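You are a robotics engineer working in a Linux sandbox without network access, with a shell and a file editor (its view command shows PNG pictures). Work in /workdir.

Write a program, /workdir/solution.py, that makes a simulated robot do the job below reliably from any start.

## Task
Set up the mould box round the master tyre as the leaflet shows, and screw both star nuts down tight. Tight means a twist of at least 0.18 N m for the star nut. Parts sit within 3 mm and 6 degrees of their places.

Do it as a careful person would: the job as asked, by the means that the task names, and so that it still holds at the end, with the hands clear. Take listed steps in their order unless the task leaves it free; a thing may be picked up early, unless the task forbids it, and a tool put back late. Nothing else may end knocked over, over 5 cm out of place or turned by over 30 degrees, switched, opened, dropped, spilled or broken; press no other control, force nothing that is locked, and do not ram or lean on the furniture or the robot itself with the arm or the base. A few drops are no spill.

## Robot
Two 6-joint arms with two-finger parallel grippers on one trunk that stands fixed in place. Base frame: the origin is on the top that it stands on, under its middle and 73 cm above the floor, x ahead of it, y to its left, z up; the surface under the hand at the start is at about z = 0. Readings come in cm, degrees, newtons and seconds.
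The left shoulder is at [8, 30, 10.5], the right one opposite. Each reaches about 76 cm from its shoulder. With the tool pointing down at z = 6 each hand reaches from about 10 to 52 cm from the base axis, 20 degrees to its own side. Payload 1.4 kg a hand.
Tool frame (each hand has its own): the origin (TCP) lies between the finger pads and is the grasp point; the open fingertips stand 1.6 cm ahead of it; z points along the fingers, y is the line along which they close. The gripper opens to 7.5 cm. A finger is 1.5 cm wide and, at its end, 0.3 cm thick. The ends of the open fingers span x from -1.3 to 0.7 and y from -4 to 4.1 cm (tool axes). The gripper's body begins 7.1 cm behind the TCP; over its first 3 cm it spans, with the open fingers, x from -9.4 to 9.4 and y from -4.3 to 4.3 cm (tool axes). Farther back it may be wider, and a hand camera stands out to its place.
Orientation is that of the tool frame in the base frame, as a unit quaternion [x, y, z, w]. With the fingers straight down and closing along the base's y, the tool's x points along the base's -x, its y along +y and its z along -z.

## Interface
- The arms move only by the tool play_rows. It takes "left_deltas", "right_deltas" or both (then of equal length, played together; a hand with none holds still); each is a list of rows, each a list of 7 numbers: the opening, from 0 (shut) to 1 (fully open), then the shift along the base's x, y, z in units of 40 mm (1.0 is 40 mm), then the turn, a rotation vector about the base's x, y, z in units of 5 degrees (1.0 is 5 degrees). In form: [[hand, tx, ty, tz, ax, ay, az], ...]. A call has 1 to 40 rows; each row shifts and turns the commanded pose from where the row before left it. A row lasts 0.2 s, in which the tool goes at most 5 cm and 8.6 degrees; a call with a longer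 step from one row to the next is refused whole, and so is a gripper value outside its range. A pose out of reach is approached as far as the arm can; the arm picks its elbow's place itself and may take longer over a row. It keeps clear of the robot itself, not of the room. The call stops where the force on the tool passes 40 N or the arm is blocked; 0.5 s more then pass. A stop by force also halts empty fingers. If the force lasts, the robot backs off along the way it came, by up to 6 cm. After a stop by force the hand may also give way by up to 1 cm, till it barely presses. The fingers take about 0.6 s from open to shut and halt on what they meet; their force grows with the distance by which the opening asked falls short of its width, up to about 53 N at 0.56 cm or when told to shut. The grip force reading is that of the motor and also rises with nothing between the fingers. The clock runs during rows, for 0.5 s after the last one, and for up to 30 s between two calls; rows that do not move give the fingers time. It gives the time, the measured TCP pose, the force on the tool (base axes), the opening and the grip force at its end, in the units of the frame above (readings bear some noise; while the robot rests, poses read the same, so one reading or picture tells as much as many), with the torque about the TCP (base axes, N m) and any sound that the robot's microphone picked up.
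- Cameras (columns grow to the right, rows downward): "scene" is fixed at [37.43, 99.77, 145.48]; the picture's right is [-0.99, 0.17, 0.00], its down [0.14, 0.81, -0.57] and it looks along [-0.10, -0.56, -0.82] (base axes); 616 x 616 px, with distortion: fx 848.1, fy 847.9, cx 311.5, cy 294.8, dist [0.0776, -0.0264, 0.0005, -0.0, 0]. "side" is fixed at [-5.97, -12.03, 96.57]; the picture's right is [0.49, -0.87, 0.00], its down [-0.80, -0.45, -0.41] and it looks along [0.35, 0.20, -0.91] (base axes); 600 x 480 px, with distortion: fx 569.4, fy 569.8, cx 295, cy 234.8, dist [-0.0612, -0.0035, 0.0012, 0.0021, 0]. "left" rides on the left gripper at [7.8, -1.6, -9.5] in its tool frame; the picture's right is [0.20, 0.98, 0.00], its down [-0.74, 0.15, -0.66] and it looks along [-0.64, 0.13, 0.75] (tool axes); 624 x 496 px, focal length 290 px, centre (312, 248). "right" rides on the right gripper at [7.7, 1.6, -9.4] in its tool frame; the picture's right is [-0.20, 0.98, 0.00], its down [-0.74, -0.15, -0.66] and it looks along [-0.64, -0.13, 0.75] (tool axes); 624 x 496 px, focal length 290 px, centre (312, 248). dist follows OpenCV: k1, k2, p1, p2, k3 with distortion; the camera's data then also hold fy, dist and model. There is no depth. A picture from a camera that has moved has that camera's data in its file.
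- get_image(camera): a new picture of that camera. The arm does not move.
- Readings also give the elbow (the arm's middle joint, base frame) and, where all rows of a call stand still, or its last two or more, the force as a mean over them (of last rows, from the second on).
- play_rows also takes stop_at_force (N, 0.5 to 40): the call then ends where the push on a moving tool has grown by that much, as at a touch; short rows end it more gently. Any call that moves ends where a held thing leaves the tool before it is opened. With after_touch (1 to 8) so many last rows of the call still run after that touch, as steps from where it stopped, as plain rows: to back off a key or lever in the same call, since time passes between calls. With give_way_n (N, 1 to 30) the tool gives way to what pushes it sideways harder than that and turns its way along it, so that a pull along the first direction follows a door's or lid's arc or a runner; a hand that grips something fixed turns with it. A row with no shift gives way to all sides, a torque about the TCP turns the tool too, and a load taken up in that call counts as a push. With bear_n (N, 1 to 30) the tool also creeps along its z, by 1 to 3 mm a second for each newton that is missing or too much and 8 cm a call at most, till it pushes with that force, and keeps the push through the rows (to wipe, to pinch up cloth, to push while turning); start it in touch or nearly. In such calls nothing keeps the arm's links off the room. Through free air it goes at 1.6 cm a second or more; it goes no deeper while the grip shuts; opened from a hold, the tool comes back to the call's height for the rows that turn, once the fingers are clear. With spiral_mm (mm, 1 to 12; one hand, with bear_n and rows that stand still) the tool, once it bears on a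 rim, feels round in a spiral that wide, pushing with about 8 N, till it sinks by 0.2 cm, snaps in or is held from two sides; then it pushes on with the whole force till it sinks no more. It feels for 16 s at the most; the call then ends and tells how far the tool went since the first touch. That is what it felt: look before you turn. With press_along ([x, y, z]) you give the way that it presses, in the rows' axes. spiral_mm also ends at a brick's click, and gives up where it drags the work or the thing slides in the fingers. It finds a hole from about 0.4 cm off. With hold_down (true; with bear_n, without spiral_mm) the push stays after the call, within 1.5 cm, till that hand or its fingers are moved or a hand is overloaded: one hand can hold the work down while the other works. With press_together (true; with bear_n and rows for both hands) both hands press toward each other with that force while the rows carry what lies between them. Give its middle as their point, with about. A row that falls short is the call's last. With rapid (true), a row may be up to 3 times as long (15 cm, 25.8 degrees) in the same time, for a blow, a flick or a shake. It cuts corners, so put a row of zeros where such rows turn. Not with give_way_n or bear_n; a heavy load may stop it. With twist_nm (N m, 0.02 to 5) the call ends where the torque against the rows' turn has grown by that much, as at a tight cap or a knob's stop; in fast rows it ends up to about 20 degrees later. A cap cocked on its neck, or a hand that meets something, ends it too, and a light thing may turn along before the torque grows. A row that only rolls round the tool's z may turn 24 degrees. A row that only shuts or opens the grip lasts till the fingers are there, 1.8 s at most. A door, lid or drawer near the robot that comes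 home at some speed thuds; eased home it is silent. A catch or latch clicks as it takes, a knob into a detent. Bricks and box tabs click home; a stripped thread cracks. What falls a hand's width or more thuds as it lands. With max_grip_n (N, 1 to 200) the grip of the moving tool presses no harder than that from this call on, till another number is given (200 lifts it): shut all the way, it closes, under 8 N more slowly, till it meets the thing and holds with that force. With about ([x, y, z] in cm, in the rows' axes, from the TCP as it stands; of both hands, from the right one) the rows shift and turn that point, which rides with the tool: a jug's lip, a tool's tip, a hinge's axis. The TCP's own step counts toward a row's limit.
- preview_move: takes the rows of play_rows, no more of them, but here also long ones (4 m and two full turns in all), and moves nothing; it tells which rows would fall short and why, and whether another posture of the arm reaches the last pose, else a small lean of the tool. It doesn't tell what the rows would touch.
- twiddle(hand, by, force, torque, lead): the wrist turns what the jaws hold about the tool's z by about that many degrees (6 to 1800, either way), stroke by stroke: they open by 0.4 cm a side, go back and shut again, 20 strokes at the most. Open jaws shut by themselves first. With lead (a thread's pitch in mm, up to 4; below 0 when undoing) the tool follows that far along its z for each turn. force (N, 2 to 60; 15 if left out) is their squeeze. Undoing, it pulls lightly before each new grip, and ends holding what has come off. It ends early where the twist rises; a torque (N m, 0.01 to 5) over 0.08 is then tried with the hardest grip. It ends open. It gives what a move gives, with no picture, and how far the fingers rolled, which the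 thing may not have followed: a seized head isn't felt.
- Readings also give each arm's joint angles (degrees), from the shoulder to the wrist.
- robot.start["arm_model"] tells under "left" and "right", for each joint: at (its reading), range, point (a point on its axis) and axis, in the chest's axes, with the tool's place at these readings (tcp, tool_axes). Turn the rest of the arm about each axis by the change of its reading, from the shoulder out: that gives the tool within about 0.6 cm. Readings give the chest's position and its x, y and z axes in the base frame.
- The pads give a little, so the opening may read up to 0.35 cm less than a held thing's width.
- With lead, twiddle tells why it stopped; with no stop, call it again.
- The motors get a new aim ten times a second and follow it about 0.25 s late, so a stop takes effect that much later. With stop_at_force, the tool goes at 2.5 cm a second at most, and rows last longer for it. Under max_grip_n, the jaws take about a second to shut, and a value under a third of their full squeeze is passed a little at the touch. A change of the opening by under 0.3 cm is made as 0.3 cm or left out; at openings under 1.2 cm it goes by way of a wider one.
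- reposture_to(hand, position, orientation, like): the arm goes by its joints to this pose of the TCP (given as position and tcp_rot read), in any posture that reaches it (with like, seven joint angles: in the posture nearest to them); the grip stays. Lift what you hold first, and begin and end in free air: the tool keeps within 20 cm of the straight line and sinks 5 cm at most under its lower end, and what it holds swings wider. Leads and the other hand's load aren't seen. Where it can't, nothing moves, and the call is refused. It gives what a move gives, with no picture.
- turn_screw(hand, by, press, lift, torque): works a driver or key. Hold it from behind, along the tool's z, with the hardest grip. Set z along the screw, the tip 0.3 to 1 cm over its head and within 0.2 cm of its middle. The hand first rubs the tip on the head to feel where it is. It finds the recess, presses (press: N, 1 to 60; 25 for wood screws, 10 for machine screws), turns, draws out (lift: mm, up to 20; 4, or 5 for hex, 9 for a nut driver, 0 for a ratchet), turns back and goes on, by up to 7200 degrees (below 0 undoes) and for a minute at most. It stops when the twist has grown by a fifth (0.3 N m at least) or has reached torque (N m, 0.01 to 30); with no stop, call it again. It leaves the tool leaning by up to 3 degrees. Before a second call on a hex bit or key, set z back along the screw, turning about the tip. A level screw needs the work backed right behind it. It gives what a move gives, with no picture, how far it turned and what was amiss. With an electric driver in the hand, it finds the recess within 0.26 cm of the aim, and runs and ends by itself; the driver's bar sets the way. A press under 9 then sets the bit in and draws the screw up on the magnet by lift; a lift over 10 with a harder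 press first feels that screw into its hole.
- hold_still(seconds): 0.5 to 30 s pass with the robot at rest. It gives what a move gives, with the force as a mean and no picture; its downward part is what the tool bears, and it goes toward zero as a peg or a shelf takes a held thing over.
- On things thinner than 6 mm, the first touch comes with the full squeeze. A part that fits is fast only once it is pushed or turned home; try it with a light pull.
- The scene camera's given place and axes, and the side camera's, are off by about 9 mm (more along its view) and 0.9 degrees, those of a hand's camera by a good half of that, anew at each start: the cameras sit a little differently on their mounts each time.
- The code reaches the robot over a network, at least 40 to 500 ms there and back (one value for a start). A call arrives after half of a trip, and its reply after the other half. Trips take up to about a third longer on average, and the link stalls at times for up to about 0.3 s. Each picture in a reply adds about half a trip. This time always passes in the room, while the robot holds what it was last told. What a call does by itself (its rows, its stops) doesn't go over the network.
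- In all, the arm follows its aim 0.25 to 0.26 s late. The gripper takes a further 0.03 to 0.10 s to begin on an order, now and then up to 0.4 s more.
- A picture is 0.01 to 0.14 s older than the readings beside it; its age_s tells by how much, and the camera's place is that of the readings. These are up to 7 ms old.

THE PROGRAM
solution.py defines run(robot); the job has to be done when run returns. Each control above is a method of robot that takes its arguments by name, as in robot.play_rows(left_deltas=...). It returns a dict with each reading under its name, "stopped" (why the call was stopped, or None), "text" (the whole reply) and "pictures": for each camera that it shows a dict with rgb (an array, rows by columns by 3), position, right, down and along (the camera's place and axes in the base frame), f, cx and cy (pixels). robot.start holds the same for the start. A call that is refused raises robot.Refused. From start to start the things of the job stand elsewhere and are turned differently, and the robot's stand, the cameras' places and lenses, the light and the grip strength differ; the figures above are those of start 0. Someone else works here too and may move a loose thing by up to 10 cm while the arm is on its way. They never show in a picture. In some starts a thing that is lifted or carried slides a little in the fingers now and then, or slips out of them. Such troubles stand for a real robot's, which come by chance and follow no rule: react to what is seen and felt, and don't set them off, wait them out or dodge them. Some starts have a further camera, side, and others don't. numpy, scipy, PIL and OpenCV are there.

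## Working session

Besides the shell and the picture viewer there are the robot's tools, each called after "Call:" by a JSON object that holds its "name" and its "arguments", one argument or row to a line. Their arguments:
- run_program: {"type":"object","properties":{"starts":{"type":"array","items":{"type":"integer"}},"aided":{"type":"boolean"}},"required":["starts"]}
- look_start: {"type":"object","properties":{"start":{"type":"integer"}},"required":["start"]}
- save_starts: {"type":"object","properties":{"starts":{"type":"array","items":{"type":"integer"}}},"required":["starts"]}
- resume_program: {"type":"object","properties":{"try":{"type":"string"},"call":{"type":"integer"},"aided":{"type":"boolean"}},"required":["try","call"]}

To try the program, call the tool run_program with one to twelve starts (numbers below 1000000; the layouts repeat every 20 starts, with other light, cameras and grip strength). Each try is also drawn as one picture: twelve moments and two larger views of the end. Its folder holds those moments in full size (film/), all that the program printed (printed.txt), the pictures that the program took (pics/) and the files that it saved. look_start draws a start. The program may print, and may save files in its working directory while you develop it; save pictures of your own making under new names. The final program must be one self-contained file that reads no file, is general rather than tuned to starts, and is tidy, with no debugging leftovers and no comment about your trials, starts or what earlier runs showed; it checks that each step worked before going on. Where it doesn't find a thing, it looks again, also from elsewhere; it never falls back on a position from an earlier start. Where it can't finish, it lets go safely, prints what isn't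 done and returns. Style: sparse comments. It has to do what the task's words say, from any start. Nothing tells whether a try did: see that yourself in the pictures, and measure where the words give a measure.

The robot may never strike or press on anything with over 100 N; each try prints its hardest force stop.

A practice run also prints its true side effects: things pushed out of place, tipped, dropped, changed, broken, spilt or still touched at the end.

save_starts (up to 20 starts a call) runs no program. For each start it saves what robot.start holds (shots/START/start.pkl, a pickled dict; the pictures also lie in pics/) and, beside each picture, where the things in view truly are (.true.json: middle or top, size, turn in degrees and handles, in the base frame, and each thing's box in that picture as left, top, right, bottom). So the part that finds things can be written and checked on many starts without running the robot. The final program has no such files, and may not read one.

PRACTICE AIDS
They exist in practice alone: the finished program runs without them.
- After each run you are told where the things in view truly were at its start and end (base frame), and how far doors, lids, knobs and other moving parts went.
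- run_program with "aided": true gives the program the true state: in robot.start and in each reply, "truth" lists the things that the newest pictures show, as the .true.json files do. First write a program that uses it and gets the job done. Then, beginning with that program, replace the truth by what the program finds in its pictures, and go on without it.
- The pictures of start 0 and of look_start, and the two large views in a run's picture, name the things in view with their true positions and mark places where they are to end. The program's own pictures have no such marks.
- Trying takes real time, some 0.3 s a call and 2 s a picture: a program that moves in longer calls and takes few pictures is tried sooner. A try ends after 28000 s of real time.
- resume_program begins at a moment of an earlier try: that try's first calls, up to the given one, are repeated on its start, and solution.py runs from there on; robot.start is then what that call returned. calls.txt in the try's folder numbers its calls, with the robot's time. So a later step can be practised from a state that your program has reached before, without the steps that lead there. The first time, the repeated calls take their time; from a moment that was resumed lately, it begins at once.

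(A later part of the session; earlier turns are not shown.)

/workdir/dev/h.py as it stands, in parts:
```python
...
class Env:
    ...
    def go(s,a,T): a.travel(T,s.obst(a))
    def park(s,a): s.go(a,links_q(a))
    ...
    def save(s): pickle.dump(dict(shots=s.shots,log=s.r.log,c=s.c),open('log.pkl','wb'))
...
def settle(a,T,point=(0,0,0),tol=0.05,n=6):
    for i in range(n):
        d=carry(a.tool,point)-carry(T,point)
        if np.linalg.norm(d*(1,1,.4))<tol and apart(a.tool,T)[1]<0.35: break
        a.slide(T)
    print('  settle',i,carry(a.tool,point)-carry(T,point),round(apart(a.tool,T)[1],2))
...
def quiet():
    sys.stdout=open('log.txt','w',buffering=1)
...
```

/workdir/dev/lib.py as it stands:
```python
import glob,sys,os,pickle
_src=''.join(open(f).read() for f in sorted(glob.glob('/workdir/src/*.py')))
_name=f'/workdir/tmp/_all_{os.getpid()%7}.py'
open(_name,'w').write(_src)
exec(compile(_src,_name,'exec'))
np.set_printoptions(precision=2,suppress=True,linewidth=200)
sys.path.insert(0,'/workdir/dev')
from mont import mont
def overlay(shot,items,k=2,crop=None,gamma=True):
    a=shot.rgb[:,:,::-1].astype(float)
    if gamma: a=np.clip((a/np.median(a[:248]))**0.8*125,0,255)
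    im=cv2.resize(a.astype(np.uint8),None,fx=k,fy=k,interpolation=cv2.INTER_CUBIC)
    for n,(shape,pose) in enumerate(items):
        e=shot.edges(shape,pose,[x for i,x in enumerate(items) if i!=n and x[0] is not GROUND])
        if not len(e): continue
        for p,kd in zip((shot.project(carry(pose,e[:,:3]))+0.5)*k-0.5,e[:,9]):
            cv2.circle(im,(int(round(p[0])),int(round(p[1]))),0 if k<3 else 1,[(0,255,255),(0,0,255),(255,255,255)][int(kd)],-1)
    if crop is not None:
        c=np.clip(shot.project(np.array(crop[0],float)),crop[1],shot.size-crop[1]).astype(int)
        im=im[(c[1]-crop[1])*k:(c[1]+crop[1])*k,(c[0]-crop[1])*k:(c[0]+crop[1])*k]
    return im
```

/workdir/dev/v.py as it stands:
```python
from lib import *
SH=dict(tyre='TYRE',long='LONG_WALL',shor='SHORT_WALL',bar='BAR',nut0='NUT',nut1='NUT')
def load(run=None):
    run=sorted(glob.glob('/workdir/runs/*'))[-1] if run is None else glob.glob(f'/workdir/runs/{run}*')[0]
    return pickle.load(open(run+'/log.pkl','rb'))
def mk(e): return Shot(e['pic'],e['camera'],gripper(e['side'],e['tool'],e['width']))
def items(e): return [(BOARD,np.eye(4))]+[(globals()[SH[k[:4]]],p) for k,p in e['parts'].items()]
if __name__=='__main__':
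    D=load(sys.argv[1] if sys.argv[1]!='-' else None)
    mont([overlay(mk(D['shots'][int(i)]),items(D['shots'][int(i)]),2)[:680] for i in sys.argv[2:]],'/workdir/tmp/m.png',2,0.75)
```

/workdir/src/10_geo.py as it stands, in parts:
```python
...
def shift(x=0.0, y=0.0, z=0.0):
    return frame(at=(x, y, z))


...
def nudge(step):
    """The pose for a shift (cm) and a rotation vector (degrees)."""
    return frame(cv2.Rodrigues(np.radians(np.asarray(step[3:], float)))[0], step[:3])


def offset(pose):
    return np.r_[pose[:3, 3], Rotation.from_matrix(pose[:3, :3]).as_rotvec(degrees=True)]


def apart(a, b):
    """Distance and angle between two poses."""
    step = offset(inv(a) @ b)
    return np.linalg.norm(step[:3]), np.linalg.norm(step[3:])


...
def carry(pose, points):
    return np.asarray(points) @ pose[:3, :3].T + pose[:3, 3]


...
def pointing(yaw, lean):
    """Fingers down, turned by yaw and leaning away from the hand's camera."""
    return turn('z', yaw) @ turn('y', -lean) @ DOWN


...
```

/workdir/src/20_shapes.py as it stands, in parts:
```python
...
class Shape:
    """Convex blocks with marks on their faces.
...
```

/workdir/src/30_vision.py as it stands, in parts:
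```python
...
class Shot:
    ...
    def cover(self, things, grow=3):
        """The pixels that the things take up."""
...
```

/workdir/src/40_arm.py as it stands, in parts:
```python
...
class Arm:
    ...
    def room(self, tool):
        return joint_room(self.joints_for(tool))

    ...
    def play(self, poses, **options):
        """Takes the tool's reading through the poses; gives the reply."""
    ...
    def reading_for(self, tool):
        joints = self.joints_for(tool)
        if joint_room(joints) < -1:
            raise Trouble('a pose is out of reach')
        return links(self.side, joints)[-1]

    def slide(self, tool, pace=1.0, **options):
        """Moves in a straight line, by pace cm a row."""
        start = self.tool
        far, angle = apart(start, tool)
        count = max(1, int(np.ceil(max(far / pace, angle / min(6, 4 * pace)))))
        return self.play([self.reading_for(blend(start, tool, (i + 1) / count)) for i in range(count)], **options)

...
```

View /workdir/tmp/m.png

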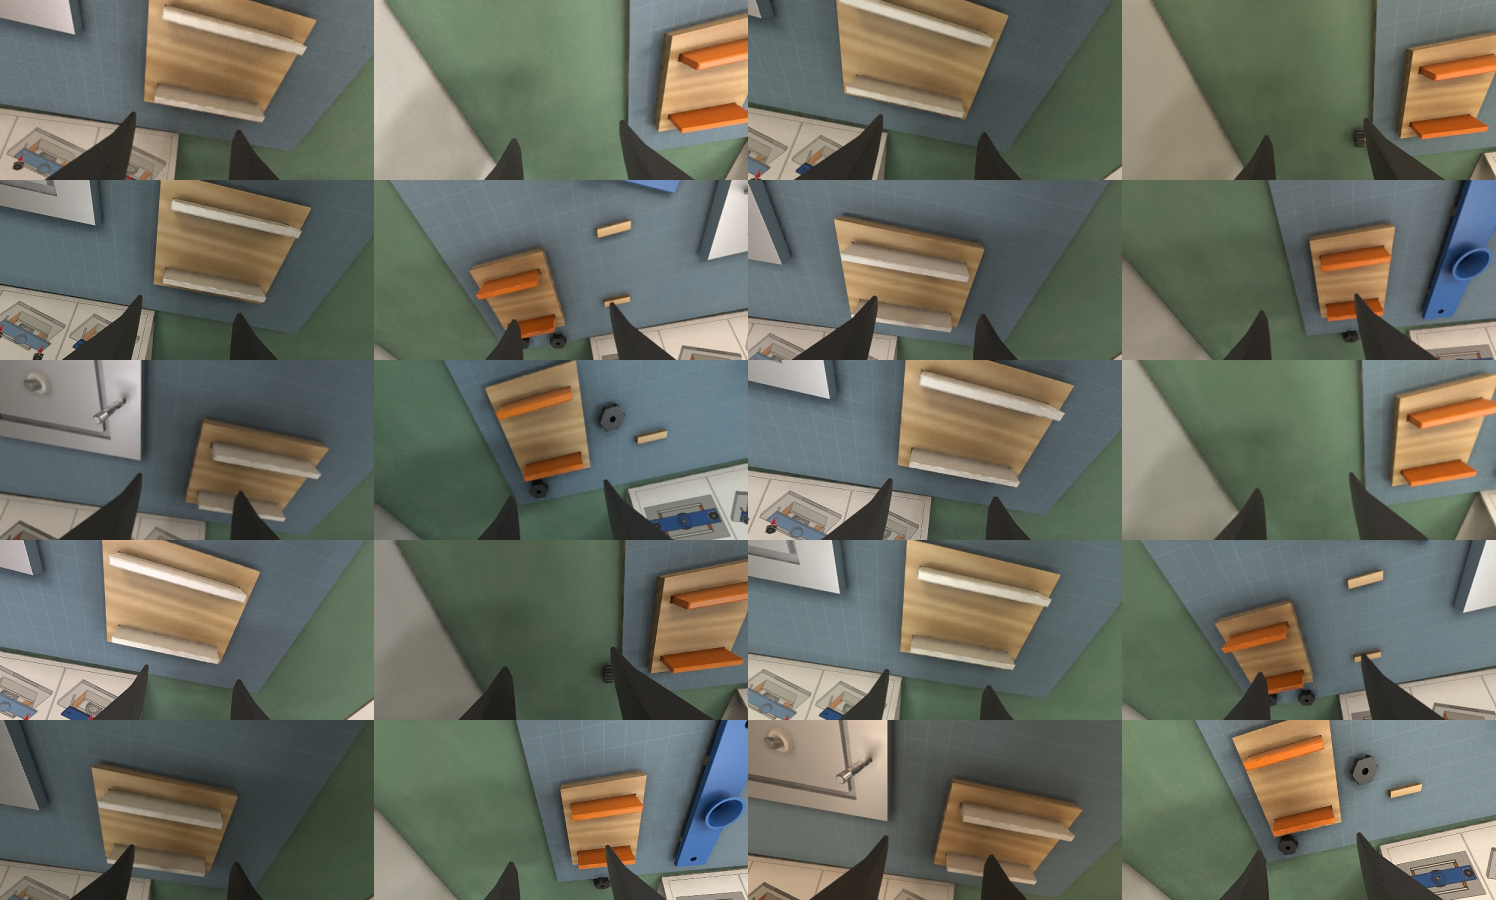

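```bash
cd /workdir/dev; cat > c2.py <<'E'
from v import *
import matplotlib
E
python c2.py 2>&1 | tail -1
cat > c2.py <<'E'
from v import *
import collections
S=collections.defaultdict(list)
MATS=Shape(solid=[box(15.5,37.5,0,.9)]);TAB=Shape(solid=[box(12,4,-.1,0,0,-44),box(12,4,-.1,0,0,44)]);PL=Shape(solid=[box(5.8,8.8,2.6,2.7)])
RK=Shape(solid=[box(5.27,7,.9,2.65,5.8,22),box(5.27,4.3,.9,2.65,5.8,-30.5)])
for run in('011','013','018','007_start37'):
  try: D=load(run);D['shots'][0]['parts']
  except Exception as e: print(run,e);continue
  for e in D['shots']:
    sh=mk(e);it=items(e);names=['board']+list(e['parts'])
    blk=sh.cover(sh.blockers+[(LEAFLET,shift(15))],6);cov={n:sh.cover([x],0) for n,x in zip(names,it)}
    er=lambda m,k=5:cv2.erode(m.astype(np.uint8),np.ones((k,k),np.uint8))>0
    allc=sh.cover(it,4)
    mat=er(sh.cover([(MATS,np.eye(4))],0))&~allc&~blk
    if mat.sum()<3000: continue
    ref=np.median(sh.image[mat],0);im=np.log((sh.image+2)/(ref+2))
    F=np.dstack([im[...,0]-im[...,1],im[...,2]-im[...,1],im.mean(2)])
    S['mat'].append(F[mat][::50]);parts=sh.cover(it[1:],3)
    for n,s in(('table',TAB),('plate',PL),('rack',RK)):
        m=er(sh.cover([(s,np.eye(4))],0),9)&~blk&~(allc if n=='table' else parts);S[n].append(F[m][::20])
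    for n in names[1:]:
        m=er(cov[n])&~blk
        for o in names[1:]:
            if o!=n: m&=~cov[o]
        if n[:4] in('long','shor'): m&=~cov['board'] if 0 else True
        S[n[:3]].append(F[m][::4])
im=np.full((900,1500,3),255,np.uint8)
col=dict(mat=(160,120,60),table=(0,160,0),plate=(200,0,200),rack=(0,200,230),lon=(150,150,150),sho=(0,90,255),tyr=(0,0,120),bar=(255,0,0),nut=(0,0,0))
for n,v in S.items():
    v=np.vstack(v);print(n,len(v),*[np.percentile(v[:,k],[3,25,50,75,97]) for k in range(3)])
    for p in v[np.random.permutation(len(v))[:2500]]:
        cv2.circle(im,(int(250+p[0]*300),int(300-p[1]*300)),1,col[n],-1);cv2.circle(im,(int(1000+(p[0]-p[1])*180),int(350-p[2]*250)),1,col[n],-1)
cv2.imwrite('/workdir/tmp/m.png',im)
E
python c2.py
```

```text
ModuleNotFoundError: No module named 'matplotlib'
007_start37 'shots'
mat 54455 [-0.02 -0.01  0.    0.01  0.02] [-0.03 -0.01 -0.    0.01  0.02] [-0.28 -0.06 -0.    0.05  0.21]
table 3083 [-0.08 -0.06 -0.05 -0.04 -0.02] [-0.28 -0.27 -0.26 -0.26 -0.24] [-0.18 -0.05  0.07  0.13  0.19]
plate 47204 [0.11 0.14 0.15 0.16 0.19] [-0.11 -0.08 -0.07 -0.05 -0.01] [-0.03  0.5   0.7   0.87  1.03]
rack 6976 [0.3  0.33 0.35 0.38 0.42] [-0.5  -0.44 -0.41 -0.39 -0.34] [-0.46  0.15  0.28  0.38  0.51]
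lon 9723 [0.17 0.2  0.24 0.28 0.35] [-0.45 -0.28 -0.22 -0.15 -0.12] [-0.33  0.09  0.3   0.48  0.85]
sho 13262 [0.38 0.43 0.77 0.89 0.93] [-1.76 -1.5  -0.98 -0.5  -0.41] [-1.13 -0.75 -0.4  -0.04  0.19]
tyr 6299 [0.09 0.14 0.16 0.17 0.2 ] [-0.12 -0.08 -0.07 -0.05 -0.02] [-1.44 -1.09 -0.28 -0.18  0.33]
bar 35047 [-0.74 -0.41 -0.37 -0.33 -0.22] [0.34 0.38 0.4  0.41 0.55] [-1.24 -0.41 -0.23 -0.15 -0.05]
nut 11661 [0.06 0.14 0.17 0.2  0.26] [-0.22 -0.13 -0.1  -0.08 -0.02] [-2.68 -1.45 -1.17 -0.92 -0.54]
```

View /workdir/tmp/m.png

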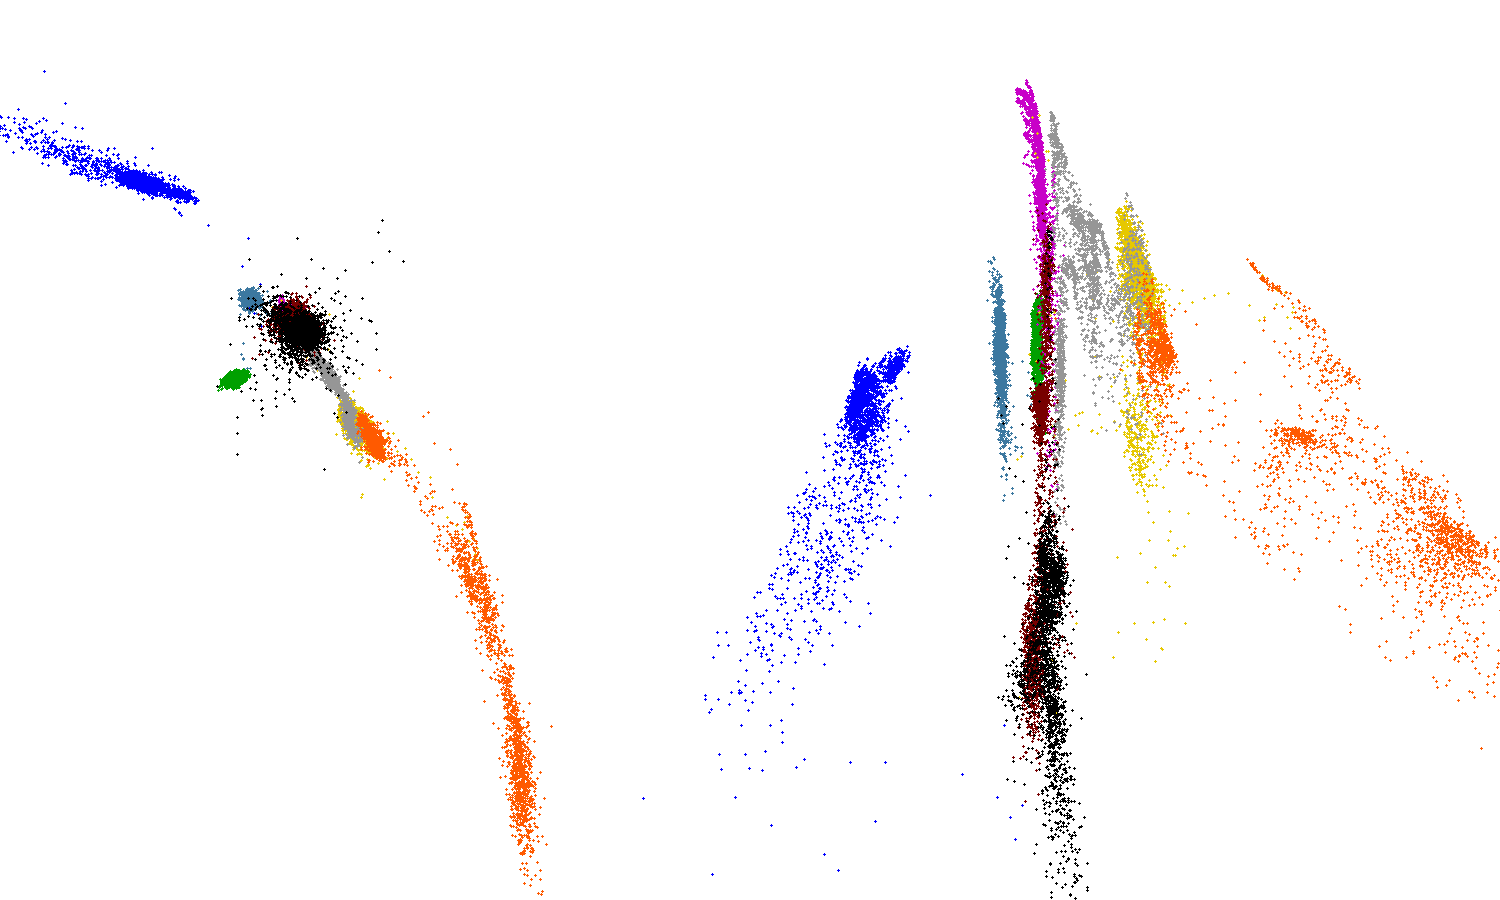

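```bash
cd /workdir; cat > solution.py <<'E'
import sys; sys.path.insert(0,'/workdir/dev')
from h import *
def steer(a,T,pt,gain,sink,rg):
    R0=a.reading;miss=(carry(T,pt)-carry(R0,pt))*gain;miss[2]=-sink
    sp=nudge(np.r_[0,0,0,offset(T@inv(R0))[3:]*rg]);c=carry(R0,pt)
    a.play([shift(*(c+miss))@sp@shift(*-c)@R0])
def run(robot):
    quiet();E=Env(robot);L,R=E.L,E.R;rs=np.random.default_rng(0);res=collections.defaultdict(list)
    pt=np.array([0,0,3.])
    try:
        for n in range(8):
            a=(L,R)[n%2]
            while True:
                T=shift(rs.uniform(-4,4),a.side*rs.uniform(2,9),14)@pointing(rs.uniform(-90,90),rs.choice([0,20,40]))
                if a.room(T)>5 and a.room(shift(z=4)@T)>3: break
            Tr=a.reading_for(T)
            for name,step,gain,rg,gate in(('A',.15,1,1,9),('B',.15,.6,.5,9),('C',.2,1,.5,.06),('D',.15,0,0,9),('E',.2,.7,.5,.06)):
                E.go(a,shift(*rs.uniform(-1,1,2),3.5)@T);a.slide(shift(z=1.2)@T,.6)
                if name=='D': a.slide(shift(z=.45)@T);settle(a,shift(z=.45)@T,pt)
                es=[];k=0
                while k<25:
                    e=carry(a.reading,pt)-carry(Tr,pt);k+=1
                    if e[2]<.15: es.append(np.hypot(*e[:2]))
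                    if e[2]<-.1: break
                    steer(a,Tr,pt,gain,0 if e[2]<.45 and np.hypot(*e[:2])>gate else step,rg)
                res[name].append((np.mean(es) if es else np.nan,k,apart(a.reading,Tr)[1]))
            E.park(a)
        for k,v in res.items(): print(k,np.array(v).T*[[10],[1],[1]],np.nanmean(v,0)*(10,1,1))
    finally: E.save()
E
```

```text
(no output)
```

Call:
{"name": "run_program", "arguments": {
  "starts": [3],
  "aided": true
}}

```text
start 3: the program ran to its end; ended at 479 s after 476 calls; force stops 0; side effects: none; picture: runs/019_start3/film.png
truly, at the start (base frame, cm): master tyre middle [21.0, 11.9, 1.8], turned -7.0 degrees; long mould wall middle [33.7, 22.3, 3.3], turned -90.0 degrees; short mould wall middle [33.7, -30.2, 3.3], turned -90.0 degrees; long mould wall middle [40.2, 22.3, 3.3], turned -90.0 degrees; short mould wall middle [40.2, -30.2, 3.3], turned -90.0 degrees; pouring bar middle [36.2, -18.2, 3.1], turned 0.0 degrees; star nut middle [42.8, -39.5, 0.8], turned 92.0 degrees; star nut middle [48.7, -27.8, 0.8], turned -162.0 degrees; yellow resin bottle middle [62.7, -42.7, 6.3], turned -98.0 degrees; silicone tub middle [59.7, 49.3, 5.0], turned -76.0 degrees; teal resin bottle middle [59.7, -52.2, 6.3], turned -118.0 degrees; mould leaflet middle [57.7, 3.5, 13.3], turned -91.0 degrees; mould project board middle [31.2, 0.3, 1.4], turned -90.0 degrees; mould base plate middle [31.2, 0.3, 4.9], turned -90.0 degrees; primer can middle [61.7, 67.3, 7.9], turned -105.0 degrees
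truly, at the end (base frame, cm): master tyre middle [21.0, 11.9, 1.8], turned -7.0 degrees; long mould wall middle [33.7, 22.3, 3.3], turned -90.0 degrees; short mould wall middle [33.7, -30.2, 3.3], turned -90.0 degrees; long mould wall middle [40.2, 22.3, 3.3], turned -90.0 degrees; short mould wall middle [40.2, -30.2, 3.3], turned -90.0 degrees; pouring bar middle [36.2, -18.2, 3.1], turned 0.0 degrees; star nut middle [42.8, -39.5, 0.8], turned 92.0 degrees; star nut middle [48.7, -27.8, 0.8], turned -162.0 degrees; silicone tub middle [59.7, 49.3, 5.0], turned -76.0 degrees; mould base plate middle [31.2, 0.3, 4.9], turned -90.0 degrees; teal resin bottle middle [59.7, -52.2, 6.3], turned -118.0 degrees; yellow resin bottle middle [62.7, -42.7, 6.3], turned -98.0 degrees; mould project board middle [31.2, 0.3, 1.4], turned -90.0 degrees
```

```bash
cd /workdir; cat $(ls -d runs/* | tail -1)/log.txt | grep -v settle
```

```text
A [[ 1.39  0.36  0.7   0.76  1.21  0.49  0.38  0.67]
 [11.   12.   12.   11.   11.   11.   12.   10.  ]
 [ 0.46  0.11  0.39  0.29  0.22  0.15  0.32  0.2 ]] [ 0.74 11.25  0.27]
B [[ 0.47  0.29  0.38  0.32  0.85  0.11  0.66  0.6 ]
 [12.   11.   10.   12.   10.   11.   14.    9.  ]
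 [ 0.12  0.22  0.09  0.1   0.18  0.1   0.08  0.31]] [ 0.46 11.12  0.15]
C [[ 0.56  0.36  0.48  0.4   0.36  0.54  0.66  0.42]
 [11.   11.    9.    9.   11.    9.   12.    7.  ]
 [ 0.24  0.23  0.23  0.11  0.1   0.28  0.17  0.12]] [0.47 9.88 0.18]
D [[0.86 0.45 0.45 0.75 0.63 0.57 0.56 0.59]
 [6.   5.   6.   5.   6.   7.   4.   5.  ]
 [0.38 0.2  0.13 0.19 0.28 0.2  0.09 0.2 ]] [0.61 5.5  0.21]
E [[ 0.35  0.59  0.55  0.35  0.53  0.56  0.3   0.32]
 [ 9.    9.   16.   13.   10.   13.   10.   10.  ]
 [ 0.12  0.07  0.12  0.11  0.18  0.14  0.31  0.19]] [ 0.45 11.25  0.16]
```

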